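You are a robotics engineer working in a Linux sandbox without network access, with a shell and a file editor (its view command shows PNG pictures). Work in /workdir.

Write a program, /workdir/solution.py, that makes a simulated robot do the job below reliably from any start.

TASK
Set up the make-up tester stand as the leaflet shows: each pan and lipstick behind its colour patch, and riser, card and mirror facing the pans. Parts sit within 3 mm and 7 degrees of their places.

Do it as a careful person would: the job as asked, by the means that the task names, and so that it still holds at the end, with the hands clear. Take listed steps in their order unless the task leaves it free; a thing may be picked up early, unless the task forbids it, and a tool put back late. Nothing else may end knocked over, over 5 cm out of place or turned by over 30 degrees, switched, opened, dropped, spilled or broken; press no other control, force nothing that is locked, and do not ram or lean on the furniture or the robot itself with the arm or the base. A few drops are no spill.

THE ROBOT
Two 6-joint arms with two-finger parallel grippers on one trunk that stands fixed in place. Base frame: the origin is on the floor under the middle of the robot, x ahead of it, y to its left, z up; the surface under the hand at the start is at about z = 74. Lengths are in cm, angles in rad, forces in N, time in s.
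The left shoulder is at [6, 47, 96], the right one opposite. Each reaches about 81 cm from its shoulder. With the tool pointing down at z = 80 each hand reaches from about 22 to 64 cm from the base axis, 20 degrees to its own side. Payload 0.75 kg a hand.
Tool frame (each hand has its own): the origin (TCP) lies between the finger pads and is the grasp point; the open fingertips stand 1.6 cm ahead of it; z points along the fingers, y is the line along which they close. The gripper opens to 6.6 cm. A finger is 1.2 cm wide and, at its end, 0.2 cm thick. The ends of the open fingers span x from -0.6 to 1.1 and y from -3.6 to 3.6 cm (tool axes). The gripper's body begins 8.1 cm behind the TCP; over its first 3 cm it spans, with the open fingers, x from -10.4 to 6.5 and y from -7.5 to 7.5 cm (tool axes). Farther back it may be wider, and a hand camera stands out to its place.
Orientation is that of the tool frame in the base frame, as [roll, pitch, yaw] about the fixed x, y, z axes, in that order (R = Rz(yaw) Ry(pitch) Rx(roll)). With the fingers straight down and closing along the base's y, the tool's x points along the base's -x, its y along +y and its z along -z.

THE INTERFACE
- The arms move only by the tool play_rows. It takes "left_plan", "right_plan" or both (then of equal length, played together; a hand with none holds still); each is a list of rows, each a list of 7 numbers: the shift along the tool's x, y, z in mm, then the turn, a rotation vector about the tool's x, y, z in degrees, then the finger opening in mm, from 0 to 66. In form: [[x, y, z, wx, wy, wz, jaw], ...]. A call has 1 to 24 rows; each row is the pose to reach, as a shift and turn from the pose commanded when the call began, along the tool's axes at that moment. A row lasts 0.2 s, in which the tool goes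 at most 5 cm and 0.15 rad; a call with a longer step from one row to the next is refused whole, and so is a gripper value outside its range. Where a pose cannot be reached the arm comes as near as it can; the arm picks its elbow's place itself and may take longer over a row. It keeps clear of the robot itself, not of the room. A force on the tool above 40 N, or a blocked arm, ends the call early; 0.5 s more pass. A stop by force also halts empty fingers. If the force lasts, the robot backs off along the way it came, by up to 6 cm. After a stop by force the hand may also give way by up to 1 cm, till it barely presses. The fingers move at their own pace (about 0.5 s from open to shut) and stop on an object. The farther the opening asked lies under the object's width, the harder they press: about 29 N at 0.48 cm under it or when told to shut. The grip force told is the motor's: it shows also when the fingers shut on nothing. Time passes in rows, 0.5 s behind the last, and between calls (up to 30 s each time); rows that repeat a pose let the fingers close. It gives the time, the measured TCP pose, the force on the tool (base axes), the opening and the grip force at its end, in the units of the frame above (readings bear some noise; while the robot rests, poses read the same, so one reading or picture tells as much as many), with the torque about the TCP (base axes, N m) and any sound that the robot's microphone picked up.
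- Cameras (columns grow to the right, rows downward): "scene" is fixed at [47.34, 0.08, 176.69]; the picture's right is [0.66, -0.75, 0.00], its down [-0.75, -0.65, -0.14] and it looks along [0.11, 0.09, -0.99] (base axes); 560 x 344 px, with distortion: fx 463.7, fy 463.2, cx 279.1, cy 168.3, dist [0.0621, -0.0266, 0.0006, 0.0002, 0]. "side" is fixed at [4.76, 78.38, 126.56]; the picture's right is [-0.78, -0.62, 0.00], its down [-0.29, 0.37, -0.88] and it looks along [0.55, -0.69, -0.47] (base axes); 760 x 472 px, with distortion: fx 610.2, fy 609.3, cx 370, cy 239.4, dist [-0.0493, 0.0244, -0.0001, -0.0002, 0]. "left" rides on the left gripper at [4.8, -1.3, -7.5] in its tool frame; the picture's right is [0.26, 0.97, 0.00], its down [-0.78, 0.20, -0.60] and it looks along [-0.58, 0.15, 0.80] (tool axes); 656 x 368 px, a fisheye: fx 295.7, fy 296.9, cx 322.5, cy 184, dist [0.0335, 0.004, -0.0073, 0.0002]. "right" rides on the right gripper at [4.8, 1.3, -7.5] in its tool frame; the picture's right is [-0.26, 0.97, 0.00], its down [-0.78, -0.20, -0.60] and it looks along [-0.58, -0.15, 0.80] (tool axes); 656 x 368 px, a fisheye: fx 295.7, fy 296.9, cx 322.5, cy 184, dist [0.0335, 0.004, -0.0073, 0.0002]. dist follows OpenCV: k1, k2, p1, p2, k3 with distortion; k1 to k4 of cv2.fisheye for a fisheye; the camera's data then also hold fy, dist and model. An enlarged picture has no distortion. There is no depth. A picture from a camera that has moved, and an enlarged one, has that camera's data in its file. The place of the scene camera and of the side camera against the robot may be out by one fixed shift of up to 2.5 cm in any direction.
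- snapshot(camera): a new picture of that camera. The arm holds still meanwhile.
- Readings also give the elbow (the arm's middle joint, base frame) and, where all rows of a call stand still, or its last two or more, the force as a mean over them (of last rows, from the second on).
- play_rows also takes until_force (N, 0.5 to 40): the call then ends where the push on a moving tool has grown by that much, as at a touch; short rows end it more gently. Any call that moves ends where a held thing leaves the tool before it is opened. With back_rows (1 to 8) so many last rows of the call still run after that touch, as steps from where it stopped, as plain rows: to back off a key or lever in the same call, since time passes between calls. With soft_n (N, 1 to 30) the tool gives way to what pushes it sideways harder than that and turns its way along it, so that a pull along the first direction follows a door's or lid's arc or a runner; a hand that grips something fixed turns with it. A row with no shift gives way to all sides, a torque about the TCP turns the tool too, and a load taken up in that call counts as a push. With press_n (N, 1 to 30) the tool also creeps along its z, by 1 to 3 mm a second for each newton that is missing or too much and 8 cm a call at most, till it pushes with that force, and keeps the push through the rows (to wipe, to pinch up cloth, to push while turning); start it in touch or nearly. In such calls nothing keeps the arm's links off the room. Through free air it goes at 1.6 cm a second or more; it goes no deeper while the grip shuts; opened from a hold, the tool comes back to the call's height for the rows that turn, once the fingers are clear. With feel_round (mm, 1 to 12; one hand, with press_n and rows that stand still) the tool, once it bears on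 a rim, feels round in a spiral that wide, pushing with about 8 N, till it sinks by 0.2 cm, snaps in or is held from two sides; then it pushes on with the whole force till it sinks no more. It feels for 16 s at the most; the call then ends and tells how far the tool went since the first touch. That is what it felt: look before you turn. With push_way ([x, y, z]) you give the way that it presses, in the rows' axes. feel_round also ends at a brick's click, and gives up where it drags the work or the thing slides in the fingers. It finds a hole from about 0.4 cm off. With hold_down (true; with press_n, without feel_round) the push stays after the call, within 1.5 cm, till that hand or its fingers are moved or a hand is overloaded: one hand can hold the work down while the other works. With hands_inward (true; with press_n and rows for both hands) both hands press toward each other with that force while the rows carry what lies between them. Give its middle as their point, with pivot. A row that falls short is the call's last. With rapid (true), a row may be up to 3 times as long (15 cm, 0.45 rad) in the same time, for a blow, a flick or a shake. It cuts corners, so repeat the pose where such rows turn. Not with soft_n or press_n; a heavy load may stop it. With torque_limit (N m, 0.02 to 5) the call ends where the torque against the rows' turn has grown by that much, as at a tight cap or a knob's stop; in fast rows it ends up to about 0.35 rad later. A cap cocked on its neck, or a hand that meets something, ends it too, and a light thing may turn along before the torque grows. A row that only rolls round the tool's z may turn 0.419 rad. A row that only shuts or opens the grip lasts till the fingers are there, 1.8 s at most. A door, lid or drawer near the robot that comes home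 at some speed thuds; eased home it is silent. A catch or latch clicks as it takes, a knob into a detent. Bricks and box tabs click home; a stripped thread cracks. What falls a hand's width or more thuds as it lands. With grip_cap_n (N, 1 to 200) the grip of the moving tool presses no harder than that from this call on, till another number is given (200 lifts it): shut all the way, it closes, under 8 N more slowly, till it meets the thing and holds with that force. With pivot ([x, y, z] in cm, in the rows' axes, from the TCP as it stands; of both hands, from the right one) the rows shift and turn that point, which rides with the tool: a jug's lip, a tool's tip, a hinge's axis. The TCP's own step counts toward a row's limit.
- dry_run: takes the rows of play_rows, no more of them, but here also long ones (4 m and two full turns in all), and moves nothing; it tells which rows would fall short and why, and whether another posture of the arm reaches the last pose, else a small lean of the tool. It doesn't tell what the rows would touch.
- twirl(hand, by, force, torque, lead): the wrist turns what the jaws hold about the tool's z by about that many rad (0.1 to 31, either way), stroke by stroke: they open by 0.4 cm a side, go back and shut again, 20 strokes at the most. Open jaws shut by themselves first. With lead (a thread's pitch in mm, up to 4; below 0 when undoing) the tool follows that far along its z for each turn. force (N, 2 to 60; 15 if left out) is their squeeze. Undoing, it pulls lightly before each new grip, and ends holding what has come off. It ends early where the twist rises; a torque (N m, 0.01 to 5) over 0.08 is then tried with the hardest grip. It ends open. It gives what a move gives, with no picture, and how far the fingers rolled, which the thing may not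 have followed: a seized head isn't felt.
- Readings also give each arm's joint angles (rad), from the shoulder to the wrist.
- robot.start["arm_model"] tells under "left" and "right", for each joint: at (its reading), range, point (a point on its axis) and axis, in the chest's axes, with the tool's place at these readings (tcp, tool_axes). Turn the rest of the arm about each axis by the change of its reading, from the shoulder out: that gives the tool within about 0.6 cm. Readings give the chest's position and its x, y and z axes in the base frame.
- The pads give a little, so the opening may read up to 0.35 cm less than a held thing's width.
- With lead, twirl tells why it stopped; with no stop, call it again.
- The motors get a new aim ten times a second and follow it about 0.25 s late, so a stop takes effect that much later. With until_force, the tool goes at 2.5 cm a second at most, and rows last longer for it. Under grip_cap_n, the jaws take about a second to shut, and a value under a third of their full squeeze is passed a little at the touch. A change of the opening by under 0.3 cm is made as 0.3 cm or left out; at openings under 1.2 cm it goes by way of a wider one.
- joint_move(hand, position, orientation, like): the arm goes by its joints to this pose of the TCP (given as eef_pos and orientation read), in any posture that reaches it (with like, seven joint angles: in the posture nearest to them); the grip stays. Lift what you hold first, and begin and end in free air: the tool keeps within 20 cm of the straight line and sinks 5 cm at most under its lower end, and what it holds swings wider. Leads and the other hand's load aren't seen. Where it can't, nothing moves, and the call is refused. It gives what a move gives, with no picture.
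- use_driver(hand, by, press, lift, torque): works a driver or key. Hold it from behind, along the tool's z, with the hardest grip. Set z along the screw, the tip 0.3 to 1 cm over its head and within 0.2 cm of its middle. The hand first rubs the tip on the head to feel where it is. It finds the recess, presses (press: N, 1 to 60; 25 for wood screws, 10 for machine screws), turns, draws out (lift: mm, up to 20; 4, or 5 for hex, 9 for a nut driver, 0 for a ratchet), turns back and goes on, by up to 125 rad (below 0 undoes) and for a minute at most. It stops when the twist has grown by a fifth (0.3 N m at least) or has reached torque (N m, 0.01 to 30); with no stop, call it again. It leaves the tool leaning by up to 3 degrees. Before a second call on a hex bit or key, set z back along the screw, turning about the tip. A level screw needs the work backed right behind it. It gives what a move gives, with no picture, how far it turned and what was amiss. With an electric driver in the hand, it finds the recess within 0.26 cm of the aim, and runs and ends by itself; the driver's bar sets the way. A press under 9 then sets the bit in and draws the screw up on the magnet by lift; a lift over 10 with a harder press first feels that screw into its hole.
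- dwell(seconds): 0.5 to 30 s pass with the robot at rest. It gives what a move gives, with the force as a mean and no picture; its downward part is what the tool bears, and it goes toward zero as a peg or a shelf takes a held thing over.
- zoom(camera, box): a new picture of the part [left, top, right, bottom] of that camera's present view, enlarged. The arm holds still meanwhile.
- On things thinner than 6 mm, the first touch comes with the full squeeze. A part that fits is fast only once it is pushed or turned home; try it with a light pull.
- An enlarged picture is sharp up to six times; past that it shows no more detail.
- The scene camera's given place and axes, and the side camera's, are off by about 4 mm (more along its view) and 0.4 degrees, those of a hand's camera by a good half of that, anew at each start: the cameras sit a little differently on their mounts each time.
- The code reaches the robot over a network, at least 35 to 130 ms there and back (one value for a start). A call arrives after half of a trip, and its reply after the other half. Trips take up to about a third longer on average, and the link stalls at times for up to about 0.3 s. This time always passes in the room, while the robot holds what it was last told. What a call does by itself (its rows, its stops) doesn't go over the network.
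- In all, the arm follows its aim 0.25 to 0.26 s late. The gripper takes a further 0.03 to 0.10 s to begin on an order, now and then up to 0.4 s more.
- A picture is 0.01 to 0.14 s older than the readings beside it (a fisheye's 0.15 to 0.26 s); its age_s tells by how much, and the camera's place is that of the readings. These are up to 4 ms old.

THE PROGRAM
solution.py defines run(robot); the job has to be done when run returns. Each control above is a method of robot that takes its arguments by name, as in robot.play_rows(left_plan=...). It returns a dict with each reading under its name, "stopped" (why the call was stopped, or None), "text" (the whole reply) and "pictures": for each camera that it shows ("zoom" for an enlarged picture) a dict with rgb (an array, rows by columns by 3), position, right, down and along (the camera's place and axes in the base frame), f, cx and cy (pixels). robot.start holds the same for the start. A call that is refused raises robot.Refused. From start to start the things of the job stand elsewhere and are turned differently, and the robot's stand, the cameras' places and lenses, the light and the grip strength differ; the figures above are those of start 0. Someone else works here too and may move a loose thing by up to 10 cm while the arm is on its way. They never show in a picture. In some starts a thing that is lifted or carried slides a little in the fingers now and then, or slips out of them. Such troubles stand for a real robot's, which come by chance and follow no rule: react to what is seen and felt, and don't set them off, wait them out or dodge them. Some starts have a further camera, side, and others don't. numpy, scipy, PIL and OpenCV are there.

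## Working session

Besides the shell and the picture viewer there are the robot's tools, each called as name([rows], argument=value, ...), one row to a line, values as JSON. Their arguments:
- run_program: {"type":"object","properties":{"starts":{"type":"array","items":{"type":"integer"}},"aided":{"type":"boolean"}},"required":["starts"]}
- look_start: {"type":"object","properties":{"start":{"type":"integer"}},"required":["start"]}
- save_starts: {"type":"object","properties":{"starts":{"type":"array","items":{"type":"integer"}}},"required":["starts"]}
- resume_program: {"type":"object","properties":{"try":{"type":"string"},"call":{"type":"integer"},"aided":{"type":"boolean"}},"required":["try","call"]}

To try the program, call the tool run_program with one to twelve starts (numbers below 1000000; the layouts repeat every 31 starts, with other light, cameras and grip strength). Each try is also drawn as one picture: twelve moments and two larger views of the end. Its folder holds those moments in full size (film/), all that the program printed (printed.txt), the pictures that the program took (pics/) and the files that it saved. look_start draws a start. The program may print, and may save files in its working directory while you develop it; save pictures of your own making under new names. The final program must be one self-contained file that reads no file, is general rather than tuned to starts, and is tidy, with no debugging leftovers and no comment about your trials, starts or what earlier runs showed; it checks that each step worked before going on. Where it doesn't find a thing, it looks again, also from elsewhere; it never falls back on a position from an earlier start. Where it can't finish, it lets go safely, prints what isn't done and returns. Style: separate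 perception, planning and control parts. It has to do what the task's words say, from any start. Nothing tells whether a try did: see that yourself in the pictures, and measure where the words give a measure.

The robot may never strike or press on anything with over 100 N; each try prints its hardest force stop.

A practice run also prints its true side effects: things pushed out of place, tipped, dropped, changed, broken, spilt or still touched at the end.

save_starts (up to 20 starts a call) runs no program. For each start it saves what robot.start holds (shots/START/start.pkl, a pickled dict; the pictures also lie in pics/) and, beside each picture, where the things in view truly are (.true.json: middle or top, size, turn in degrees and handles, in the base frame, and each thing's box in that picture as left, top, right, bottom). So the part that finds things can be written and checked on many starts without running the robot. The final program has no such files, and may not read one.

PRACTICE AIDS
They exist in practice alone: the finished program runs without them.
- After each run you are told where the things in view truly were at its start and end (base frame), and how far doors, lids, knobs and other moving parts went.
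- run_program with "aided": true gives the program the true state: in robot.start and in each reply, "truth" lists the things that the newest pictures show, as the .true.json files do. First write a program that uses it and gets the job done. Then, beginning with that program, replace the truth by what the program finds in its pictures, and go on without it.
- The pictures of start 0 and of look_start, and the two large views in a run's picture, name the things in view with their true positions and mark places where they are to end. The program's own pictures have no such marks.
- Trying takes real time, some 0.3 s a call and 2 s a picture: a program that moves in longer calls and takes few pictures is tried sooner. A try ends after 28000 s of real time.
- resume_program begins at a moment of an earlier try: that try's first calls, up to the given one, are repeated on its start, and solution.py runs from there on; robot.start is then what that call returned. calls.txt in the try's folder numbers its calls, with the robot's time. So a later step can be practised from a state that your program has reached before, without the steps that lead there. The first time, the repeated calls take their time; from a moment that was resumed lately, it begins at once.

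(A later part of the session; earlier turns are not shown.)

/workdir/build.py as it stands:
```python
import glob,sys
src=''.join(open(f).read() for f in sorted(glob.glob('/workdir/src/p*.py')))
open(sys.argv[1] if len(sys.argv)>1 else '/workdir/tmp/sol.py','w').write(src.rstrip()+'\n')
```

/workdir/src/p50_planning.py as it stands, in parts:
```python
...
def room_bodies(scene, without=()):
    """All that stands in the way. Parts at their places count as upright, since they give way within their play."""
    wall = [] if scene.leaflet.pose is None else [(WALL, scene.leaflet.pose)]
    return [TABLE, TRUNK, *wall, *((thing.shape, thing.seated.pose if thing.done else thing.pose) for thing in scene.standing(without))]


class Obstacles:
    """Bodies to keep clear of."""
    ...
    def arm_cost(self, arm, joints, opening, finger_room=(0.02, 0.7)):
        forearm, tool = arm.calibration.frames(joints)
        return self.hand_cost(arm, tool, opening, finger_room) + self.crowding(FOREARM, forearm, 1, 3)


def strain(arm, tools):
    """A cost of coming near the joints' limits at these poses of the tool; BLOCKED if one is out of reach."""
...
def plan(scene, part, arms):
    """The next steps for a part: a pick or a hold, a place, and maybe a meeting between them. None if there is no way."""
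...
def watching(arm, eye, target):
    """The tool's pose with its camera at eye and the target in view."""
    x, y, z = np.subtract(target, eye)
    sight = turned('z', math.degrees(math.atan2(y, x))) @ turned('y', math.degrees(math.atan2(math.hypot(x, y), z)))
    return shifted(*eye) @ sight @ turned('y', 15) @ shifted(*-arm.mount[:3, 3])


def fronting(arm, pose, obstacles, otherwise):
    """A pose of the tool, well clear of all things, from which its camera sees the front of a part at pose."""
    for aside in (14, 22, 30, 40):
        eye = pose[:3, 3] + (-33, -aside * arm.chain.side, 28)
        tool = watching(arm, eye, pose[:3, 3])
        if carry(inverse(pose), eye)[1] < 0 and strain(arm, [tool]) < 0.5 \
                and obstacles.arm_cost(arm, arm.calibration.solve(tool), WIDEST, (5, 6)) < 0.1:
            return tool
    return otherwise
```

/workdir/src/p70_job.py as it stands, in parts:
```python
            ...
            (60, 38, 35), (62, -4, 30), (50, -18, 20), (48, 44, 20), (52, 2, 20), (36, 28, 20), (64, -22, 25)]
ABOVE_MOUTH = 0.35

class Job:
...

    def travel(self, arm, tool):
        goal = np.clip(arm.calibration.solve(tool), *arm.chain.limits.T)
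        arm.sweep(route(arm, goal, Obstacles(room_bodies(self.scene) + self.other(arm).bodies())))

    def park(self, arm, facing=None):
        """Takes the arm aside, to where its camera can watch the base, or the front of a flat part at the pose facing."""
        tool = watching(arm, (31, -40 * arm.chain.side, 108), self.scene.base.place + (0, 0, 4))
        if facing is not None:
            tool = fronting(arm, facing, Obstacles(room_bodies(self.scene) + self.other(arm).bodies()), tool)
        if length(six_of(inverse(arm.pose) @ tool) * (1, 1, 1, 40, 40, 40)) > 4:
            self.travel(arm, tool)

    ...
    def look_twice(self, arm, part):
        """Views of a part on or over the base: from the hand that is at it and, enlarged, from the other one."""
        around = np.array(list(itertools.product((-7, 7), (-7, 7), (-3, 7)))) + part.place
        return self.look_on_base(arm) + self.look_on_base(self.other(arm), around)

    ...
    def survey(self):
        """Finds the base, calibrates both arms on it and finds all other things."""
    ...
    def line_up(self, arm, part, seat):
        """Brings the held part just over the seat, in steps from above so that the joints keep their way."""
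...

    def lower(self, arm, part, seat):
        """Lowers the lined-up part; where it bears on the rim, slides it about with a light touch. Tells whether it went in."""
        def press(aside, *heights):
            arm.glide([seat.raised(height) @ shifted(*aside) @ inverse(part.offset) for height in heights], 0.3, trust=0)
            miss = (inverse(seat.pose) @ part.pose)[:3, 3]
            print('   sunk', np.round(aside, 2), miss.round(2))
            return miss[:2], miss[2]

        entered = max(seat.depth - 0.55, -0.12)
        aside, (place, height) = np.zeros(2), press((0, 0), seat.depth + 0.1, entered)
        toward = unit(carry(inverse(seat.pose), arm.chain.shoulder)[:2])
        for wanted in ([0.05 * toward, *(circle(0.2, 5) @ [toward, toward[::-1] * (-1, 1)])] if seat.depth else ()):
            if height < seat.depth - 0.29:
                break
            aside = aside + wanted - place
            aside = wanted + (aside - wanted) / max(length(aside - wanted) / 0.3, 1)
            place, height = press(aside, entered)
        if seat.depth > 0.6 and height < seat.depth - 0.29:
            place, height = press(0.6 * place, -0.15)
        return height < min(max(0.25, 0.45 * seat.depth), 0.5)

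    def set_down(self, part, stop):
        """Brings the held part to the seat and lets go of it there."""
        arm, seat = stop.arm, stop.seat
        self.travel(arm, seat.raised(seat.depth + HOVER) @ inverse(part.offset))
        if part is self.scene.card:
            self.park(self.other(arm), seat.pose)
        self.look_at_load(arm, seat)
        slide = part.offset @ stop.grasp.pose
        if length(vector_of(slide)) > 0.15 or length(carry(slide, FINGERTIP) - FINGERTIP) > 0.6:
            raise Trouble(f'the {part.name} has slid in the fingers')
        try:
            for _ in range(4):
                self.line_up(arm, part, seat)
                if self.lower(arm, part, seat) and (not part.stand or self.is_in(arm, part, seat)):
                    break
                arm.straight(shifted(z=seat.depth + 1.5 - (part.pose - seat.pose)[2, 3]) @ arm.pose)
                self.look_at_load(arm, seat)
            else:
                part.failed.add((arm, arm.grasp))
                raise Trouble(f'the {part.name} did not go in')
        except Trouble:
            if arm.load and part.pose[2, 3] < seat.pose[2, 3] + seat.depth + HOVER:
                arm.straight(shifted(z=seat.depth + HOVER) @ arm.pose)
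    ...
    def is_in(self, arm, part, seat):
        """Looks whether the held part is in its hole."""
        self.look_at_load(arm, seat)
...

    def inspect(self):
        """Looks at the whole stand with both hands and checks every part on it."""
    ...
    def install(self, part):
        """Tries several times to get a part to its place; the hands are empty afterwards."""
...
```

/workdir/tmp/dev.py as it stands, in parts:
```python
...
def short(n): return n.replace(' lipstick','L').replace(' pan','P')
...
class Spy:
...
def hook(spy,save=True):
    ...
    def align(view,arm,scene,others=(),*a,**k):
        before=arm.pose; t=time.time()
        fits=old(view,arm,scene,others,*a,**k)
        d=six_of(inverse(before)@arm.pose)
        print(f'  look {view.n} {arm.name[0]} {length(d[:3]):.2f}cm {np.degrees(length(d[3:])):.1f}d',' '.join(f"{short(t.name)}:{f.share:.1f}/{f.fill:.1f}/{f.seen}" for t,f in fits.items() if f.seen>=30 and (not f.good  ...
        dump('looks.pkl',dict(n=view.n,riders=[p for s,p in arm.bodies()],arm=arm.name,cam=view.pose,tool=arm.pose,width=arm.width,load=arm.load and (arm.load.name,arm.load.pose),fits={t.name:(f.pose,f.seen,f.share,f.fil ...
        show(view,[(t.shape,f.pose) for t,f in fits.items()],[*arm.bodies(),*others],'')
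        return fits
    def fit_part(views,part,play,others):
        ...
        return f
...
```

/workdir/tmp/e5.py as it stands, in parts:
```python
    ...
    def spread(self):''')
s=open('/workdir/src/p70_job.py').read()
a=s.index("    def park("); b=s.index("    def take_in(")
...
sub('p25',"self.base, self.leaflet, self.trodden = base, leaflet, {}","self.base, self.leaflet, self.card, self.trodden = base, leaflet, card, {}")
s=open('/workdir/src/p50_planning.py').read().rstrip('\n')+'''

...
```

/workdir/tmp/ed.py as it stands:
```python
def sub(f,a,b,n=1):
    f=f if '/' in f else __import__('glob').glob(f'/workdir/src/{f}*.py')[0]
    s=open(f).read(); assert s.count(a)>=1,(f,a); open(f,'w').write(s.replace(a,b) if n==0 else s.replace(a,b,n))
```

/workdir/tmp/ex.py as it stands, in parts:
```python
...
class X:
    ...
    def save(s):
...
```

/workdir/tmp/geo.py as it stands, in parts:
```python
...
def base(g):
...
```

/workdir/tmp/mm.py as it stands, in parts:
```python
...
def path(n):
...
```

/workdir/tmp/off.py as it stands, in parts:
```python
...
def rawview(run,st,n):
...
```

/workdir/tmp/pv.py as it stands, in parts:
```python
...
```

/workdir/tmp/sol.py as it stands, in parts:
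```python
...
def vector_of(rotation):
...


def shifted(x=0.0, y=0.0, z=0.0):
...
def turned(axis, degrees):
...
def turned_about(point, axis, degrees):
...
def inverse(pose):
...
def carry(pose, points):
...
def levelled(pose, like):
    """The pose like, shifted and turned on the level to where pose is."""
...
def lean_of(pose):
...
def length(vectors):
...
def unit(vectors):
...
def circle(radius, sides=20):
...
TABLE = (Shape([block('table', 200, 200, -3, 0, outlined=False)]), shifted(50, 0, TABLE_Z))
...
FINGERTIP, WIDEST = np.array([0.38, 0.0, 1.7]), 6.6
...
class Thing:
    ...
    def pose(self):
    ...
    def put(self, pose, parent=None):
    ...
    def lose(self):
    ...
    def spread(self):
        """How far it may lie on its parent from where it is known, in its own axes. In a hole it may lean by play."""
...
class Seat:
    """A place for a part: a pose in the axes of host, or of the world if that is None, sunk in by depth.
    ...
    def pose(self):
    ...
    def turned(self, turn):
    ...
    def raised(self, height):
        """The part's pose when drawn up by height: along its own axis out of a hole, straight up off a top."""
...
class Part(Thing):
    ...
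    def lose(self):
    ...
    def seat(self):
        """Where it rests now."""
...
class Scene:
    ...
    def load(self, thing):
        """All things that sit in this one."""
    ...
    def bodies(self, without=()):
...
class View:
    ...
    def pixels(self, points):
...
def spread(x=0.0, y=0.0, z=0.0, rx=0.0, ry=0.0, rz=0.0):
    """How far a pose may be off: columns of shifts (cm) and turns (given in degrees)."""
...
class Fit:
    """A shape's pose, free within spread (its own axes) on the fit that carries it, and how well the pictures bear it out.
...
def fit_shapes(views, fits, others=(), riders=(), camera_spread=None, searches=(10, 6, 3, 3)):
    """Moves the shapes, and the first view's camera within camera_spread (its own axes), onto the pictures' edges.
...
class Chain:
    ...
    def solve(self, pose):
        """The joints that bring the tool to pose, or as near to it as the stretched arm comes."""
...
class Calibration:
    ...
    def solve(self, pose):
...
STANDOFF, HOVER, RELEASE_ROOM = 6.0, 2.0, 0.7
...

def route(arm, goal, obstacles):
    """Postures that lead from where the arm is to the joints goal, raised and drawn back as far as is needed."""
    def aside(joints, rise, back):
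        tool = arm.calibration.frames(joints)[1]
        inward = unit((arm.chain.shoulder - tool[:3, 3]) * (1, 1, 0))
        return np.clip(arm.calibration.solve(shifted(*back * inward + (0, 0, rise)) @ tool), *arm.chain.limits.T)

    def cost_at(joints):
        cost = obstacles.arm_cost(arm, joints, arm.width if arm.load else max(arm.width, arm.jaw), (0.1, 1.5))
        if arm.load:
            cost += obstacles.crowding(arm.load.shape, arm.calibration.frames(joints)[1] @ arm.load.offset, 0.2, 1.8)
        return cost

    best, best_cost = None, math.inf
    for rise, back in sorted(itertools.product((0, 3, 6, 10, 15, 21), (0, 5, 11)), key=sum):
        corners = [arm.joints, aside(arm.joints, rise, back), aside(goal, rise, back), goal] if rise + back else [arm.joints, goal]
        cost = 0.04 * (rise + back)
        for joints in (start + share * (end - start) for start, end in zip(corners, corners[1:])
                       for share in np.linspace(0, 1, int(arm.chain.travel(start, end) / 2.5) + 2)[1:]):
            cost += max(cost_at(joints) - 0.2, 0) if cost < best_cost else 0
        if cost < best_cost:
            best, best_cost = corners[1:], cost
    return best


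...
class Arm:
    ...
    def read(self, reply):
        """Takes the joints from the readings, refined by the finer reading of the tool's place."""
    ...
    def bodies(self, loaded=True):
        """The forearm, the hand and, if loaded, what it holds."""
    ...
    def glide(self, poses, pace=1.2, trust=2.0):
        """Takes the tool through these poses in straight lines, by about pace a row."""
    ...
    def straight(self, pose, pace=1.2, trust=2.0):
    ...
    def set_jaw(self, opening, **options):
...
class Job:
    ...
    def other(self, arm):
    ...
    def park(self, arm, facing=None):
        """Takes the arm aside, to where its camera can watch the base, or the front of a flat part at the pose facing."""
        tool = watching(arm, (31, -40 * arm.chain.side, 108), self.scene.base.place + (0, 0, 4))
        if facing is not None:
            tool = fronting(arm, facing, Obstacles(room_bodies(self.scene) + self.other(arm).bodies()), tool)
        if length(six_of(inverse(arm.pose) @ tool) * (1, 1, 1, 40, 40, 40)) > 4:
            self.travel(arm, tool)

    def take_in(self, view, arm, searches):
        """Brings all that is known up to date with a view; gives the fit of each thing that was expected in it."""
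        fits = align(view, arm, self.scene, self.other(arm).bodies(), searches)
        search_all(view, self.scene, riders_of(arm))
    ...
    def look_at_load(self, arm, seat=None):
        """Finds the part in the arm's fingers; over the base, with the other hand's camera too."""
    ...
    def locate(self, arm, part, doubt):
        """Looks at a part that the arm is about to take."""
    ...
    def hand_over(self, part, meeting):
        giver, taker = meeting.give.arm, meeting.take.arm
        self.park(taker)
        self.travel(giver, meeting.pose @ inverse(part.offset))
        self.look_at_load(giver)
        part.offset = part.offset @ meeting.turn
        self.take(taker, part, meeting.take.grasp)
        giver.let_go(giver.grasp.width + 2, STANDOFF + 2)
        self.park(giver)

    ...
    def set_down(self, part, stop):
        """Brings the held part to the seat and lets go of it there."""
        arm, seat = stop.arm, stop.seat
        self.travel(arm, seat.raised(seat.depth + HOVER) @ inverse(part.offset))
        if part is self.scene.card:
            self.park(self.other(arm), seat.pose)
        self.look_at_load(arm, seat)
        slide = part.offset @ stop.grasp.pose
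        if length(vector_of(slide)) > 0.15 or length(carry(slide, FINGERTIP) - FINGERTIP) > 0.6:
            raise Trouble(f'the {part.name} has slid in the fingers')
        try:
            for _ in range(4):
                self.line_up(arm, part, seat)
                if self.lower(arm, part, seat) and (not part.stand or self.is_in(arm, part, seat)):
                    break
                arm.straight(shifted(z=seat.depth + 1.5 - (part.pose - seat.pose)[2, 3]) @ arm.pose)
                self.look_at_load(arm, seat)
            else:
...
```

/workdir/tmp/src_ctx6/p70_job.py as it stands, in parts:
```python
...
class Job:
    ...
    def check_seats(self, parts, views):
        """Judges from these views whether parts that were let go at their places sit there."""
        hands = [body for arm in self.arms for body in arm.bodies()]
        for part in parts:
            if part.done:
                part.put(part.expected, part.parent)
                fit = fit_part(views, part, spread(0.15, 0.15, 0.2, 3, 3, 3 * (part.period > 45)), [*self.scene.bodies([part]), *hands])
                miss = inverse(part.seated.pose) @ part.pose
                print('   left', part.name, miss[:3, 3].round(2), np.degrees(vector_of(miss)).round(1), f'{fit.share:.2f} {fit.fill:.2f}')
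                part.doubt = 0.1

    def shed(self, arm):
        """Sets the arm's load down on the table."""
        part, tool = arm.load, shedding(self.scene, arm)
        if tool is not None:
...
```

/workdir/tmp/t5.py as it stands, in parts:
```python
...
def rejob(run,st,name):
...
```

View /workdir/tmp/m.png

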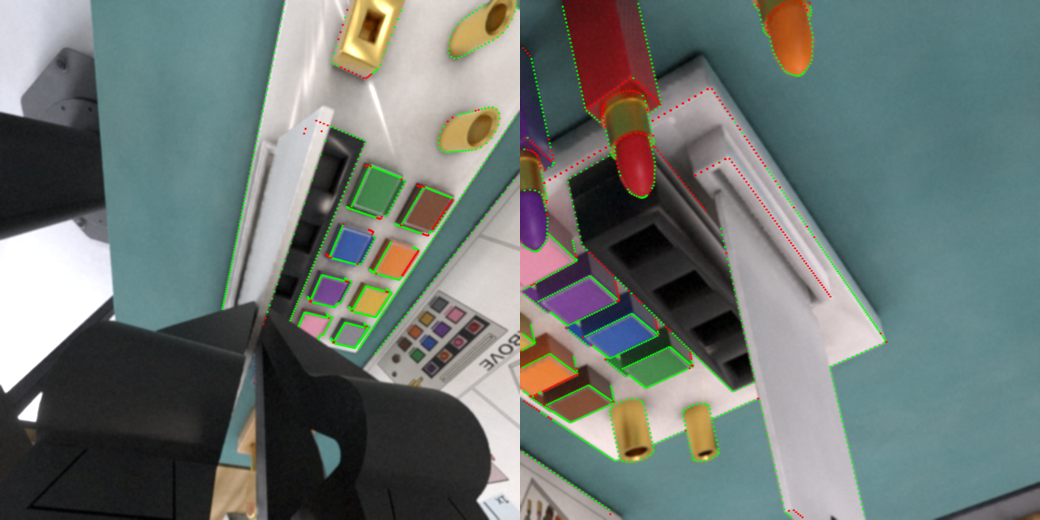

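```bash
cd /workdir && cat > tmp/cd.py <<'EOF'
from off import *
import sys
run,st=int(sys.argv[1]),int(sys.argv[2]); d=f'/workdir/runs/{run:03d}_start{st}'
L=load(d+'/looks.pkl'); cams={r['n']:r for r in L if 'cam' in r}; ims=[]
for n in map(int,sys.argv[3:]):
    r=[r for r in L if n in r.get('ns',())][0]; v=rawview(run,st,n); v.pose=cams[n]['cam']; base=cams[n]['fits']['base'][0]
    pts=[carry(r['pose'],[(x,y,z) for x in(-6,6) for y in(-.15,.15) for z in (0,13)]),carry(base@shifted(*SLOT_AT,3),[(x,y,0) for x in(-6.5,6.5) for y in(-.75,.75)]),carry(base@shifted(*SLOT_AT,3),[(x,y,0) for x in(-6,6) for y in(-.15,.15)])]
    u=v.pixels(pts[1]); c=(u.min(0)+u.max(0))/2; half=(u.max(0)-u.min(0)).max()/2+25; size=620; s=size/(2*half)
    M=np.array([[s,0,size/2-s*c[0]],[0,s,size/2-s*c[1]]]); raw=np.asarray(Image.open(f'{d}/r{n:04d}.png')); im=cv2.warpAffine(raw,M,(size,size),flags=cv2.INTER_CUBIC).astype(float)
    hi=np.percentile(im,99); im=np.uint8(255*np.clip(im/hi,0,1)**1.8).copy()
    for P,col in zip(pts,((255,0,0),(0,200,0),(0,0,255))):
        for p in v.pixels(P): cv2.circle(im,tuple(int(x) for x in M@np.r_[p,1]),2,col,-1)
    ims.append(im)
Image.fromarray(np.hstack(ims)).save('tmp/m.png')
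EOF
python3 tmp/cd.py 22 87 352 353
```

```text
(no output)
```

View /workdir/tmp/m.png

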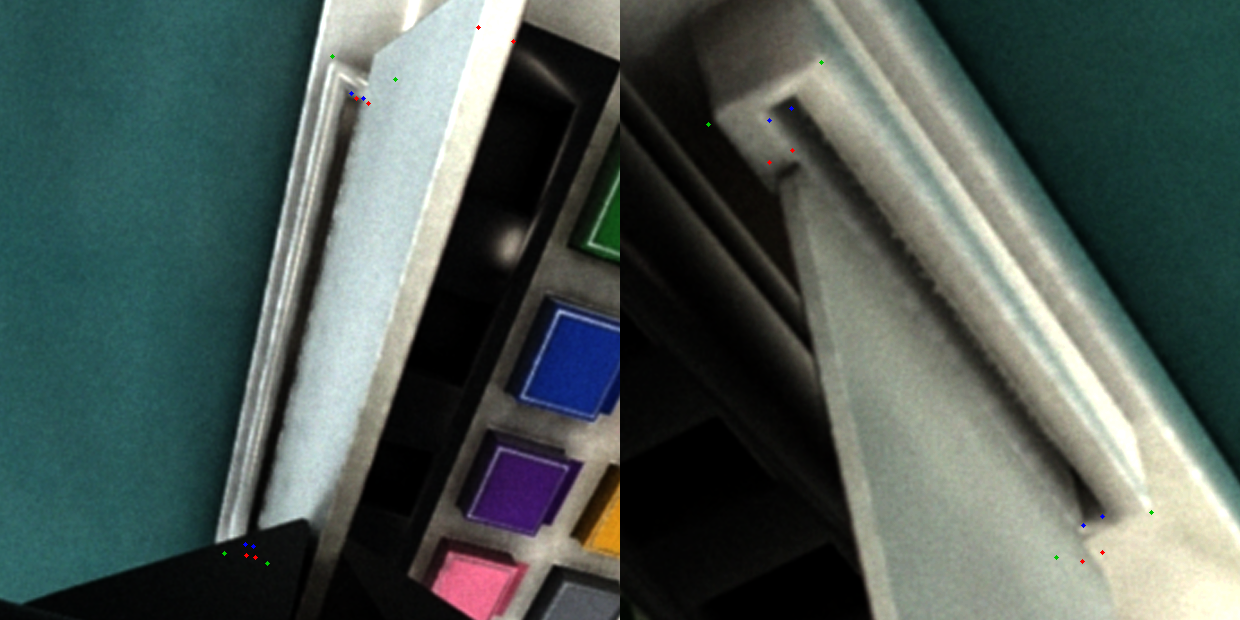

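```bash
cd /workdir && awk '/^== slim brush/,/^xx/' runs/022_start87/log.txt | grep -v "found" | cut -c1-130 | awk '/left slim/{f=1} f' | grep -v "^  part" | head -42; awk '/^== purple lip/,/^== slim/' runs/022_start87/log.txt | grep "Trouble\|cost" | cut -c1-100
```

```text
   left slim brush [-0.01  0.03  0.06] [ 0.1  0.9 -0. ] 0.91 0.93
  look 923 l 0.09cm 0.3d base:0.8/0.9/428 riser:0.2/0.7/120 1.3s
  look 926 r 0.13cm 0.3d base:0.7/0.8/569 card:0.2/0.8/47 1.3s
   left green pan [-0.17  0.08 -0.06] [ 0.  -0.6 -0.4] 0.72 0.75
   left blue pan [-0.1   0.13 -0.06] [ 1.  -0.8  0.6] 0.71 0.73
   left purple pan [0.03 0.   0.14] [-1.3  0.5  0.1] 0.86 0.81
   left pink pan [-0.02  0.02  0.08] [ 0.2 -0.1  0.2] 0.87 0.92
   left brown pan [ 0.05  0.12 -0.07] [-0.5  1.5 -0. ] 0.88 0.80
   left orange pan [-0.   -0.07  0.05] [-1.  -0.5  0.5] 0.84 0.78
   left gold pan [-0.01  0.01  0.06] [-0.2  0.5  0.3] 0.62 0.62
   left grey pan [ 0.03 -0.05  0.18] [-3.2 -2.2 -2.8] 0.50 0.99
   left riser [0.04 0.   0.55] [-5.8 -3.7  0.9] 0.58 0.70
   left purple lipstick [ 0.03  0.15 -0.95] [-6.  -2.9  0.8] 0.65 0.68
   left orange lipstick [ 0.01  0.1  -0.68] [-5.8 -2.9  0.5] 0.56 0.35
   left rose lipstick [ 0.04 -0.1  -0.4 ] [-3.5  5.7 -0.5] 0.62 0.45
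   left red lipstick [-0.01  0.07 -0.14] [ 5.9  3.1 -0.3] 0.64 0.40
   left mirror [-0.17  0.07 -0.08] [ 0.8  0.9 -1.6] 0.59 0.54
   left big brush [-0.02 -0.02  0.08] [0.1 0.2 0. ] 0.71 0.84
   left slim brush [0. 0. 0.] [-0.7  0.5  0. ] 0.35 0.51
== riser call 927
== card call 927
  look 929 l 0.03cm 0.3d base:0.7/0.7/348 card:0.0/0.8/73 0.6s
  look 933 r 0.13cm 0.2d base:0.7/0.8/259 holder:0.9/0.0/31 roseL:0.4/0.5/89 redL:0.3/0.5/159 0.9s
  look 937 l 0.07cm 0.2d base:0.8/0.9/299 card:0.0/0.9/80 0.5s
  look 941 r 0.26cm 0.3d base:0.9/0.8/186 roseL:0.4/0.3/113 0.9s
card cost 1.1 [('left', 45, 0.0), ('left', 45, 0.0)] 2 0
  look 946 l 0.15cm 0.3d base:0.8/0.9/606 blueP:0.6/0.2/67 1.0s
  look 948 l 0.06cm 0.1d base:0.8/0.9/619 blueP:0.6/0.2/64 0.9s
Trouble: the fingers missed the card.
  look 955 l 0.15cm 0.2d base:0.7/0.8/329 card:0.0/0.7/101 0.5s
  look 959 r 0.11cm 0.1d base:0.7/0.8/245 roseL:0.2/0.4/93 0.9s
  look 963 l 0.10cm 0.2d base:0.8/0.9/279 card:0.0/0.7/98 0.5s
  look 967 r 0.14cm 0.1d base:0.9/0.7/177 roseL:0.3/0.3/110 redL:0.1/0.2/160 0.8s
card cost 1.32 [('left', 30, 0.0), ('left', 30, 0.0)] 2 0
  look 972 l 0.19cm 0.3d base:0.8/0.9/522 orangeL:0.2/0.4/43 0.6s
  look 974 l 0.05cm 0.1d base:0.8/0.9/446 0.4s
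Trouble: the fingers missed the card.
  look 982 l 0.17cm 0.2d base:0.7/0.8/331 card:0.0/0.7/99 0.5s
  look 986 r 0.12cm 0.2d base:0.7/0.8/239 redL:0.4/0.5/156 0.8s
  look 990 l 0.16cm 0.1d base:0.8/0.9/292 card:0.0/0.7/97 0.6s
  look 994 r 0.33cm 0.2d base:0.5/0.8/192 roseL:0.2/0.3/111 0.9s
card cost 1.31 [('left', 45, 0.0), ('left', 45, 0.0)] 2 0
purple lipstick cost 1.66 [('left', 35, 0.0), ('left', 35, 0.0)] 2 0
orange lipstick cost 0.07 [('left', 25, 0.0), ('left', 25, 0.0)] 2 0
rose lipstick cost 0.68 [('left', 40, 0.0), ('left', 40, 0.0)] 2 0
red lipstick cost 0.32 [('right', 30, 0.0), ('right', 30, 0.0)] 2 0
mirror cost 2.22 [('right', 49, 0.0), ('left', 49, 0.0)] 3 0
big brush cost 0.98 [('left', 48, 0.0), ('left', 48, 0.0)] 2 0
```

```bash
cd /workdir && grep -n "found.*card(" runs/022_start87/log.txt | cut -c1-100 | head; grep -h "^card cost" runs/020_*/log.txt | awk '{print $NF}' | sort | uniq -c; cat > tmp/t10.py <<'EOF'
from t5 import *
import sys
np.set_printoptions(suppress=True,linewidth=150,precision=2)
for run,st in [(22,87)]+[(20,s) for s in (2,3,36,39,41,42,44,45,46,47)]:
    job,sc,part=rejob(run,st,'card'); t=time.time(); cost,steps=plan(sc,part,job.arms); stop=steps[1]; arm=stop.arm; w=job.other(arm)
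    arm.joints=arm.calibration.solve(stop.tools[1]); arm.grasp=stop.grasp; arm.load=part; part.put(stop.seat.raised(3),arm); t=time.time()
    tool=fronting(w,stop.seat.pose,Obstacles(room_bodies(sc)+arm.bodies()))
    e=None if tool is None else (tool@w.mount)[:3,3]-stop.seat.pose[:3,3]
    print(st,arm.name,round(180-lean_of(stop.grasp.pose)),carry(stop.grasp.pose,FINGERTIP).round(1),stop.seat.slant,stop.seat.pose[:3,3],e,e is not None and (unit(e)@stop.seat.pose[:3,1]).round(2),f'{time.time()-t:.1f}s')
EOF
python3 - <<'EOF'
import sys; sys.path.insert(0,'/workdir/tmp')
from ed import sub
s=open('/workdir/src/p50_planning.py').read(); i=s.index('def fronting')
open('/workdir/src/p50_planning.py','w').write(s[:i]+'''def fronting(arm, pose, obstacles):
    """A pose of the tool, well clear of all things, from which its camera has a full view of a card's face; or None."""
    sights = [carry(turned('z', 180 + aside * arm.chain.side) @ turned('y', -rise), (distance, 0, 0))
              for aside in range(10, 71, 10) for rise in (30, 40, 50) for distance in (28, 35, 42)]
    for sight in sorted(sights, key=lambda sight: length(sight) / 100 - abs(unit(sight) @ pose[:3, 1])):
        tool = watching(arm, pose[:3, 3] + sight, pose[:3, 3] + (0, 0, 3))
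        if strain(arm, [tool]) < 0.5 and obstacles.arm_cost(arm, arm.calibration.solve(tool), WIDEST, (5, 6)) < 0.1:
            return tool
    return None

''')
EOF
python3 build.py; python3 tmp/t10.py
```

```text
574:  found 712 card(62.5,33.0,88) 0.9s
807:  found 1001 card(62.4,30.8,93) 0.7s
824:  found 1019 card(62.2,30.4,89) 1.1s
844:  found 1041 card(62.8,30.7,97) 1.0s
864:  found 1063 card(62.1,30.6,89) 0.9s
     16 0
      3 3
      1 6
87 left 0 [ 0.   0.  11.1] 0 [42.19 10.33 76.  ] [-35.82  -6.32  21.  ] 0.85 0.0s
2 left 45 [ 0.   0.  11.1] 0 [55.8  16.63 76.  ] [-22.79  -8.29  14.  ] -0.82 0.0s
3 left 30 [-4.5  0.  11.1] 0 [61.73 19.73 76.  ] [-21.   -12.12  14.  ] -0.75 0.0s
36 left 30 [ 0.   0.  11.1] 0 [58.02 20.43 76.  ] [-22.79  -8.29  14.  ] -0.77 0.0s
39 left 45 [-2.5  0.  11.1] 3 [64.27 14.36 76.  ] [-22.79  -8.29  14.  ] -0.76 0.0s
41 left 45 [-4.5  0.  11.1] 0 [61.07 18.37 76.  ] [-22.79  -8.29  14.  ] -0.81 0.0s
42 left 30 [-2.5  0.  11.1] 0 [56.44 16.01 76.  ] [-23.88  -4.21  14.  ] -0.82 0.0s
44 left 15 [-4.5  0.  11.1] 0 [57.43 20.48 76.  ] [-21.   -12.12  14.  ] -0.74 0.0s
45 left 30 [-2.5  0.  11.1] 0 [55.63 22.33 76.  ] [-28.48 -10.37  17.5 ] -0.8 0.0s
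46 left 30 [-2.5  0.  11.1] 0 [60.71 17.91 76.  ] [-21.   -12.12  14.  ] -0.8 0.0s
47 left 45 [-4.5  0.  11.1] 0 [64.11 14.07 76.  ] [-22.79  -8.29  14.  ] -0.82 0.0s
```

```bash
cd /workdir && grep -h -B0 "   seen" runs/020_start{2,3,36,39,41,45,46,47}/log.txt | awk '{gsub(/[][]/," "); printf "%s ", $4}'; echo; cat > tmp/e4.py <<'EOF'
import sys; sys.path.insert(0,'/workdir/tmp')
from ed import sub
sub('p50',"        if strain(arm, [tool]) < 0.5 and obstacles","        if tool[0, 3] > 24 and strain(arm, [tool]) < 0.5 \\\n                and obstacles")
sub('p50','''def route(arm, goal''','''def corner_first(stop):
    """How a card goes into its slot: the seat at which one corner dips in, well short of the slot's end,
    and the poses by which the card is then slid to that end and levelled."""
    def way(side):
        tipped, end = turned_about((6 * side, 0, 0), 'y', 6 * side), seat.pose @ shifted(0.3 * side, 0, 0.35)
        return Seat(seat.host, seat.offset @ shifted(x=-side) @ tipped, seat.depth), [end @ tipped, end]

    def cost(side):
        tools = [way(side)[0].raised(height) @ grasp.pose for height in (0, HOVER)]
        return strain(stop.arm, tools) - 0.2 * side * carry(grasp.pose, FINGERTIP)[0]

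    seat, grasp = stop.seat, stop.grasp
    return way(min((-1, 1), key=cost))


def route(arm, goal''')
s=open('/workdir/src/p70_job.py').read(); i=s.index('    def lower(self'); j=s.index('    def set_down')
open('/workdir/src/p70_job.py','w').write(s[:i]+'''    def press(self, arm, part, seat, poses):
        """Leads the held part through these poses; gives how far it then is beside the seat and above it."""
        arm.glide([pose @ inverse(part.offset) for pose in poses], 0.3, trust=0)
        miss = (inverse(seat.pose) @ part.pose)[:3, 3]
        print('   sunk', (inverse(seat.pose) @ poses[-1])[:3, 3].round(2), miss.round(2))
        return miss[:2], miss[2]

    def enter(self, arm, part, seat, via):
        """Lowers the part by way of via into the seat's mouth; where it bears on the rim, slides it about with a light touch."""
        aside, entered = np.zeros(2), seat.raised(max(seat.depth - 0.55, -0.12))
        place, height = self.press(arm, part, seat, [*via, entered])
        toward = unit(carry(inverse(seat.pose), arm.chain.shoulder)[:2])
        for wanted in ([0.05 * toward, *(circle(0.2, 5) @ [toward, toward[::-1] * (-1, 1)])] if seat.depth else ()):
            if height < seat.depth - ENTERED:
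                break
            aside = aside + wanted - place
            aside = wanted + (aside - wanted) / max(length(aside - wanted) / 0.3, 1)
            place, height = self.press(arm, part, seat, [entered @ shifted(*aside)])
        return place, height

    def insert(self, part, stop):
        """Lines the held part up with its seat and lowers it there. Tells whether it went in."""
        arm, seat = stop.arm, stop.seat
        mouth, via = corner_first(stop) if part is self.scene.card else (seat, [])
        self.line_up(arm, part, mouth)
        place, height = self.enter(arm, part, mouth, [mouth.raised(seat.depth + 0.1)])
        if via and height < seat.depth - ENTERED:
            place, height = self.enter(arm, part, seat, [pose @ shifted(y=0.6 * place[1]) for pose in via])
        if seat.depth > 0.6 and height < seat.depth - ENTERED:
            place, height = self.press(arm, part, seat, [seat.raised(-0.15) @ shifted(*0.6 * place)])
        return height < min(max(0.25, 0.45 * seat.depth), 0.5) and (not part.stand or self.is_in(arm, part, seat))

'''+s[j:])
sub('p70','''                self.line_up(arm, part, seat)
                if self.lower(arm, part, seat) and (not part.stand or self.is_in(arm, part, seat)):
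''','''                if self.insert(part, stop):
''')
sub('p70',"ABOVE_MOUTH = 0.35","ABOVE_MOUTH, ENTERED = 0.35, 0.29")
sub('p70','''        tool = watching(arm, (31, -40 * arm.chain.side, 108), self.scene.base.place + (0, 0, 4))
        if facing is not None:
            tool = fronting(arm, facing, Obstacles(room_bodies(self.scene) + self.other(arm).bodies()), tool)
''','''        tool = None if facing is None else fronting(arm, facing, self.obstacles(arm))
        if tool is None:
            tool = watching(arm, (31, -40 * arm.chain.side, 108), self.scene.base.place + (0, 0, 4))
''')
sub('p70',"or the front of a flat part at the pose facing","or the face of a card at the pose facing")
sub('p70','''    def travel(self, arm, tool):''','''    def obstacles(self, arm):
        return Obstacles(room_bodies(self.scene) + self.other(arm).bodies())

    def travel(self, arm, tool):''')
sub('p70',"route(arm, goal, Obstacles(room_bodies(self.scene) + self.other(arm).bodies()))","route(arm, goal, self.obstacles(arm))")
sub('p70','''        around = np.array(list(itertools.product((-7, 7), (-7, 7), (-3, 7)))) + part.place
''','''        around = np.array(list(itertools.product((-7, 7), (-7, 7), (-3, 12 if part is self.scene.card else 7)))) + part.place
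''')
sub('p38','''    part.put(part.expected, part.parent)
    fit = fit_part(views, part, spread(0.15, 0.15, 0.2, 3, 3, 3 * (part.period > 45)), [*scene.bodies([part]), *others])
    miss, part.doubt = inverse(part.seated.pose) @ part.pose, 0.1
    print('   left', part.name, miss[:3, 3].round(2), np.degrees(vector_of(miss)).round(1), f'{fit.share:.2f} {fit.fill:.2f}')
    if fit.gone and fit.in_view:
        part.lose()
    elif fit.convincing and (length(miss[:2, 3]) > 0.5 or miss[2, 3] > 0.4 or length(vector_of(miss)) > math.radians(9)):
        part.seated = None
''','''    part.doubt, others = 0.1, [*scene.bodies([part]), *others]
    seated = Fit(part.shape, part.expected, part.spread)
    fit_shapes(views, [seated], [TABLE, *others], searches=(6, 4, 3))
    part.put(seated.pose, part.parent)
    free = fit_part(views, part, spread(0.15, 0.15, 0.2, 3, 3, 3 * (part.period > 45)), others)
    miss = inverse(part.seated.pose) @ free.pose
    print('   left', part.name, miss[:3, 3].round(2), np.degrees(vector_of(miss)).round(1), f'{free.share:.2f} {free.fill:.2f} / {seated.share:.2f} {seated.fill:.2f}')
    astray = length(miss[:2, 3]) > 0.45 or miss[2, 3] > 0.35 or length(vector_of(miss)) > math.radians(9)
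    if free.gone and seated.gone and seated.in_view:
        part.lose()
    elif astray and free.convincing and (free.share > seated.share + 0.15 or seated.share > 0.75):
        part.seated = None
    elif astray:
        part.put(seated.pose, part.parent)
''')
EOF
python3 tmp/e4.py; python3 build.py; python3 tmp/t10.py | head -3; cat > tmp/short.py <<'EOF'
import sys; sys.path.insert(0,'/workdir/tmp')
from dev import *
import traceback,json
def run(robot):
    out=sys.stdout; sys.stdout=open('log.txt','w',buffering=1); t0=time.time()
    st=os.getcwd().split('start')[-1]; cfg=json.load(open('/workdir/tmp/short.json')); cfg=cfg.get(st,cfg['*'])
    robot=Spy(robot); hook(robot); oldp=sol.Job.pick; drops=dict(cfg.get('drop',{}))
    def pick(job,part,stop):
        oldp(job,part,stop)
        if part.name in drops:
            rise,tip=drops.pop(part.name); arm=stop.arm
            if rise:
                arm.straight(shifted(z=rise)@arm.pose)
                if part.stand: job.travel(arm,shifted(-14,3,0)@arm.pose)
                arm.straight(turned_about(arm.pose[:3,3],'x',tip)@arm.pose)
            else: arm.straight(arm.pose@part.offset@shifted(z=-HOVER-1)@inverse(part.offset))
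            robot.play_rows(**{f'{arm.name}_plan':[[0,0,0,0,0,0,10*arm.grasp.width+12]]*4+[[0,0,0,0,0,0,10*arm.grasp.width+12]]*3}); print('DROPPED',part.name,robot.n)
            if not rise: arm.jaw=arm.grasp.width+1.2; arm.straight(arm.pose@shifted(z=-7)); arm.jaw=0
    sol.Job.pick=pick
    try:
        job=sol.Job(robot); job.survey()
        for part in job.scene.parts:
            if part.name in cfg['parts']: job.install(part)
        job.inspect(); print('undone',[p.name for p in job.scene.parts if p.name in cfg['parts'] and not p.done])
    except Exception: traceback.print_exc(file=sys.stdout)
    sys.stdout.close(); sys.stdout=out
    L=open('log.txt').read().splitlines()
    print(f'{robot.n} calls {time.time()-t0:.0f}s',' | '.join([l.strip()[:90] for l in L if l.startswith('Trouble')][:8]+L[-1:]))
EOF
echo '{"*":{"parts":["riser","card"]}}' > tmp/short.json; cp tmp/short.py solution.py
```

```text
0.15  -0.02  0.01  0.11  0.56  0.12  0.04  0.09  -0.02  0.15  -0.05  0.04  0.11  0.26  0.05  0.01  0.06  0.12  0.08  0.17  0.03  0.07  -0.02  0.04  -0.01  0.1  0.03  0.  0.02  0.3  0.  0.01 
87 left 0 [ 0.   0.  11.1] 0 [42.19 10.33 76.  ] [-26.4   -4.66  22.5 ] 0.76 0.0s
2 left 45 [ 0.   0.  11.1] 0 [55.8  16.63 76.  ] [-22.79  -8.29  14.  ] -0.82 0.0s
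3 left 30 [-4.5  0.  11.1] 0 [61.73 19.73 76.  ] [-21.   -12.12  14.  ] -0.75 0.0s
```

run_program(starts=[87,44])

```text
start 87: the program ran to its end; ended at 406 s after 173 calls; force stops 0; side effects: none; picture: runs/023_start87/film.png
truly, at the start (base frame, cm): white tester base middle [49.5, 12.2, 76.1], turned 92.0 degrees; black lipstick riser middle [36.9, 9.1, 75.4], turned -90.0 degrees; blue eyeshadow pan middle [36.4, 26.3, 74.7], turned -84.0 degrees; grey eyeshadow pan middle [34.8, 35.8, 74.7], turned 114.0 degrees; brown eyeshadow pan middle [44.3, 30.5, 74.7], turned -63.0 degrees; pink eyeshadow pan middle [54.6, 43.6, 74.7], turned -108.0 degrees; orange eyeshadow pan middle [50.1, 32.7, 74.7], turned 43.0 degrees; green eyeshadow pan middle [44.5, 42.0, 74.7], turned -73.0 degrees; gold eyeshadow pan middle [57.0, 31.1, 74.7], turned -104.0 degrees; purple eyeshadow pan middle [63.7, 39.2, 74.7], turned -74.0 degrees; orange tester lipstick middle [37.5, -6.1, 77.7], turned -87.0 degrees; purple tester lipstick middle [47.6, -4.5, 77.7], turned -89.0 degrees; red tester lipstick middle [43.5, -4.4, 77.7], turned -81.0 degrees; pink tester lipstick middle [38.0, -14.1, 77.7], turned -56.0 degrees; big blusher brush middle [51.5, -9.4, 80.9], turned -91.0 degrees; slim eyeshadow brush middle [51.4, -13.9, 80.7], turned -91.0 degrees
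truly, at the end (base frame, cm): white tester base middle [49.5, 12.2, 76.1], turned 92.0 degrees; black lipstick riser middle [46.1, 8.6, 77.0], turned 92.0 degrees; blue eyeshadow pan middle [36.4, 26.3, 74.7], turned -84.0 degrees; grey eyeshadow pan middle [34.8, 35.8, 74.7], turned 114.0 degrees; brown eyeshadow pan middle [44.3, 30.5, 74.7], turned -63.0 degrees; pink eyeshadow pan middle [54.6, 43.6, 74.7], turned -108.0 degrees; orange eyeshadow pan middle [50.1, 32.7, 74.7], turned 43.0 degrees; green eyeshadow pan middle [44.5, 42.0, 74.7], turned -73.0 degrees; gold eyeshadow pan middle [57.0, 31.1, 74.7], turned -104.0 degrees; purple eyeshadow pan middle [63.7, 39.2, 74.7], turned -74.0 degrees; orange tester lipstick middle [37.5, -6.1, 77.7], turned -87.0 degrees; purple tester lipstick middle [47.6, -4.5, 77.7], turned -89.0 degrees; red tester lipstick middle [43.5, -4.4, 77.7], turned -81.0 degrees; pink tester lipstick middle [38.0, -14.1, 77.7], turned -56.0 degrees; big blusher brush middle [51.5, -9.4, 80.9], turned -91.0 degrees; slim eyeshadow brush middle [51.4, -13.9, 80.7], turned -91.0 degrees
173 calls 366s Trouble: the card has slid in the fingers. | undone []

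start 44: the program ran to its end; ended at 279 s after 125 calls; force stops 0; side effects: none; picture: runs/023_start44/film.png
truly, at the start (base frame, cm): white tester base middle [51.6, 15.3, 76.1], turned -91.0 degrees; black lipstick riser middle [38.4, 17.5, 75.4], turned -80.0 degrees; blue eyeshadow pan middle [34.5, 32.3, 74.7], turned -95.0 degrees; grey eyeshadow pan middle [36.4, 42.7, 74.7], turned -107.0 degrees; brown eyeshadow pan middle [39.9, 33.2, 74.7], turned -63.0 degrees; pink eyeshadow pan middle [41.7, 42.5, 74.7], turned -100.0 degrees; orange eyeshadow pan middle [46.4, 32.6, 74.7], turned -123.0 degrees; green eyeshadow pan middle [46.9, 40.6, 74.7], turned -72.0 degrees; gold eyeshadow pan middle [55.1, 30.9, 74.7], turned -87.0 degrees; purple eyeshadow pan middle [57.5, 35.8, 74.7], turned -86.0 degrees; orange tester lipstick middle [36.4, -1.6, 77.7], turned -113.0 degrees; purple tester lipstick middle [38.1, -8.5, 77.7], turned 152.0 degrees; red tester lipstick middle [42.3, -4.9, 77.7], turned -84.0 degrees; pink tester lipstick middle [37.6, -13.3, 77.7], turned 93.0 degrees; big blusher brush middle [49.5, -8.8, 80.9], turned -92.0 degrees; slim eyeshadow brush middle [49.3, -13.3, 80.7], turned -92.0 degrees
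truly, at the end (base frame, cm): white tester base middle [51.6, 15.3, 76.1], turned -91.0 degrees; black lipstick riser middle [55.2, 18.7, 77.0], turned -91.0 degrees; blue eyeshadow pan middle [34.5, 32.3, 74.7], turned -95.0 degrees; grey eyeshadow pan middle [36.4, 42.7, 74.7], turned -107.0 degrees; brown eyeshadow pan middle [39.9, 33.2, 74.7], turned -63.0 degrees; pink eyeshadow pan middle [41.7, 42.5, 74.7], turned -100.0 degrees; orange eyeshadow pan middle [46.4, 32.6, 74.7], turned -123.0 degrees; green eyeshadow pan middle [46.9, 40.6, 74.7], turned -72.0 degrees; gold eyeshadow pan middle [55.1, 30.9, 74.7], turned -87.0 degrees; purple eyeshadow pan middle [57.5, 35.8, 74.7], turned -86.0 degrees; orange tester lipstick middle [36.4, -1.6, 77.7], turned -113.0 degrees; purple tester lipstick middle [38.1, -8.5, 77.7], turned 152.0 degrees; red tester lipstick middle [42.3, -4.9, 77.7], turned -84.0 degrees; pink tester lipstick middle [37.6, -13.3, 77.7], turned 93.0 degrees; big blusher brush middle [49.5, -8.8, 80.9], turned -92.0 degrees; slim eyeshadow brush middle [49.3, -13.3, 80.7], turned -92.0 degrees
125 calls 254s undone []
```

```bash
cd /workdir && for s in 87 44; do awk '/^== card/,/^xx/' runs/023_start$s/log.txt | grep -v "found\|  look" | cut -c1-110 | head -24; done; n=$(awk '/^== card/,/^xx/' runs/023_start44/log.txt | grep -B1 "miss" | grep "part" | head -1 | sed 's/.*part \[\([0-9]*\), \([0-9]*\)\].*/\2/'); m=$(awk '/^== card/,/^xx/' runs/023_start87/log.txt | grep -B1 "miss" | grep "part" | head -1 | sed 's/.*part \[\([0-9]*\), \([0-9]*\)\].*/\2/'); echo $n $m; python3 tmp/pv.py 23 44 $n s87 $m >/dev/null
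```

```text
== card call 116
card cost 3.24 [('right', 60, 0.0), ('left', 0, 0.0)] 3 0
  part [132] 1.00/0.97/7 [-0.08 -0.03 -0.12] [-0.3  0.4  0.1]
  part [134] 0.82/0.94/28 [-0.11  0.08 -0.02] [-0.1 -0.1  0. ]
  part [136] 0.62/0.96/24 [-0.01  0.01 -0.  ] [-0.1 -0.1 -0.3]
  part [147, 148] 0.47/0.94/149 [ 0.67  0.   -0.84] [-0.1 -4.2  0.1]
Trouble: the card has slid in the fingers.
card cost 0.0 [('left', 4, 0.0), ('left', 4, 0.0)] 2 0
  part [150, 151] 0.67/0.93/156 [ 0.01  0.05 -0.58] [ 0.6 -0.1 -0.1]
  part [155, 156] 0.64/0.94/141 [-0.02  0.03  0.02] [ 0.1 -0.2  0.1]
   miss [-0.11  0.08  1.48] [ 0.4 -0.   0.2]
   sunk [-0.   -0.    0.45] [-0.01  0.07  0.51]
   sunk [0.   0.   0.45] [0.08 0.15 0.36]
   sunk [ 0.05  0.09 -0.15] [0.06 0.11 0.03]
  part [160, 161] 0.51/0.97/111 [-0.09 -0.02 -0.03] [-0.1  0.4  0. ]
   seen [-0.03  0.08 -0.03] [-0.1  0.5 -0.1]
  part [164, 165] 0.71/0.98/89 [ 0.02  0.06 -0.03] [-0.6 -0.2 -1.3]
   left card [ 0.03  0.09 -0.03] [-1.3 -0.2 -0.1] 0.71 0.98 / 0.47 0.98
  part [169, 172] 0.74/0.93/157 [-0.02 -0.06 -0.06] [-0.9  0.3 -0.1]
   left riser [ 0.03 -0.06 -0.12] [-0.9 -0.7  0.1] 0.74 0.93 / 0.69 0.93
  part [169, 172] 0.61/1.00/224 [ 0.04 -0.01  0.05] [-0.1 -0.4  0. ]
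   left card [ 0.14 -0.    0.11] [-1.7 -0.6 -0.1] 0.61 1.00 / 0.60 1.00
undone []
== card call 65
card cost 4.11 [('right', 45, 14), ('left', 15, 0.0)] 3 0
  part [81] 1.00/0.98/9 [0.01 0.01 0.04] [ 0.1 -0.  -0. ]
  part [83] 0.69/0.90/48 [-0.09 -0.02  0.01] [ 0.  -0.1 -0. ]
  part [85] 0.74/0.97/39 [ 0.   -0.01  0.  ] [ 0. -0. -0.]
  part [95, 96] 0.43/0.84/570 [ 0.15 -0.06  0.39] [-0.4 -0.2  0.1]
  part [100, 101] 0.54/0.86/537 [ 0.15 -0.01 -0.06] [ 0.   0.  -0.2]
   miss [ 0.28 -0.24  1.31] [-0.1  0.  -0.5]
  part [106, 107] 0.54/0.85/541 [0.04 0.03 0.01] [ 0.1  0.  -0. ]
   miss [ 0.07 -0.05  1.31] [ 0.1 -0.1  0.1]
   sunk [-0.    0.    0.45] [-0.03  0.02  0.47]
   sunk [0.   0.   0.45] [ 0.09 -0.01  0.47]
   sunk [ 0.05 -0.01 -0.15] [0.11 0.09 0.06]
  part [111, 112] 0.47/0.82/389 [-0.07  0.    0.23] [-0.2  0.   0.2]
   seen [0.04 0.1  0.22] [-0.3 -0.1  0.2]
  part [115, 116] 0.56/0.94/286 [-0.    0.01  0.01] [ 0.3  0.1 -0.1]
   left card [0.   0.02 0.15] [-1.1 -0.1  0.2] 0.56 0.94 / 0.58 0.94
  part [121, 124] 0.80/0.94/562 [ 0.   -0.    0.01] [0. 0. 0.]
   left riser [0.   0.03 0.08] [ 0.5  0.1 -0.1] 0.80 0.94 / 0.82 0.94
  part [121, 124] 0.39/0.75/732 [-0.    0.02  0.03] [0.3 0.1 0.1]
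   left card [-0.01  0.07  0.15] [-0.3 -0.4 -0.2] 0.39 0.75 / 0.40 0.75
undone []
101 156
```

View /workdir/tmp/m.png

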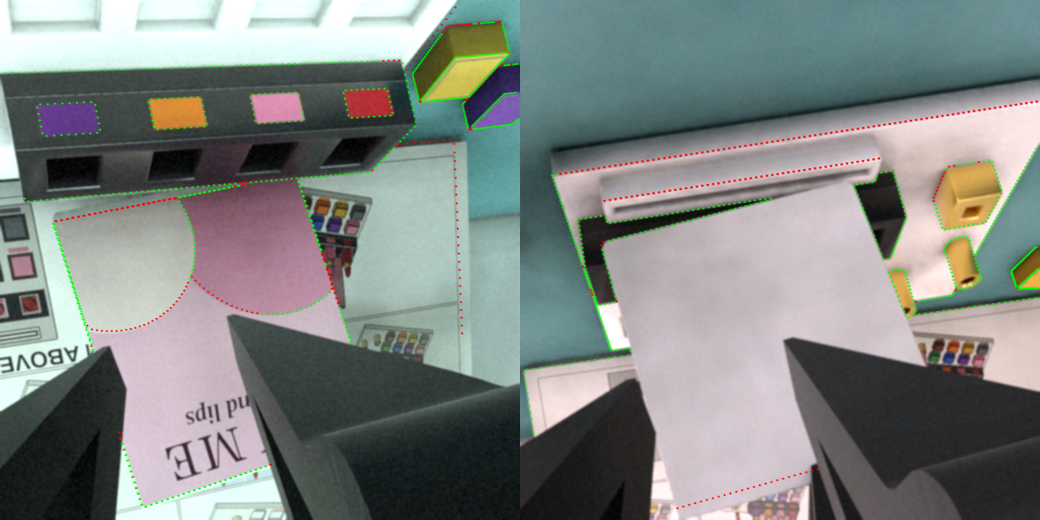

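```bash
cd /workdir && cat > tmp/e5.py <<'EOF'
import sys; sys.path.insert(0,'/workdir/tmp')
from ed import sub
sub('p50',"for aside in range(10, 71, 10) for rise","for aside in range(10, 111, 10) for rise")
sub('p50',"        tool = watching(arm, pose[:3, 3] + sight, pose[:3, 3] + (0, 0, 3))","        tool = watching(arm, pose[:3, 3] + sight, carry(pose, (0, 0, 3)))")
sub('p70','''            self.travel(arm, tool)

    def take_in''','''            self.travel(arm, tool)
        if facing is not None and arm.jaw < WIDEST:
            arm.set_jaw(WIDEST)

    def take_in''')
sub('p70','''        self.look_at_load(giver)
        part.offset''','''        if part is self.scene.card:
            self.park(taker, part.pose)
            self.locate(taker, part, 0.8)
        else:
            self.look_at_load(giver)
        part.offset''')
sub('tmp/short.py',"if part.stand: job.travel(arm,shifted(-14,3,0)@arm.pose)","if part.stand: job.travel(arm,shifted(*(np.array([38,10])-part.pose[:2,3]))@arm.pose)")
EOF
python3 tmp/e5.py; python3 build.py; cat > tmp/short.json <<'EOF'
{"*":{"parts":["riser","card"]},
"63":{"parts":["riser","card","purple lipstick","orange lipstick"],"drop":{"purple lipstick":[2,50],"orange lipstick":[3,-45]}},
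"68":{"parts":["riser","card","mirror"],"drop":{"mirror":[1,25]}},
"71":{"parts":["riser","big brush","slim brush"],"drop":{"big brush":[1,25],"slim brush":[1,-25]}},
"74":{"parts":["green pan","blue pan","riser","card","mirror"],"drop":{"green pan":[4,20],"blue pan":[8,45],"card":[0,0],"mirror":[0,0],"riser":[4,10]}}}
EOF
```

```text
(no output)
```

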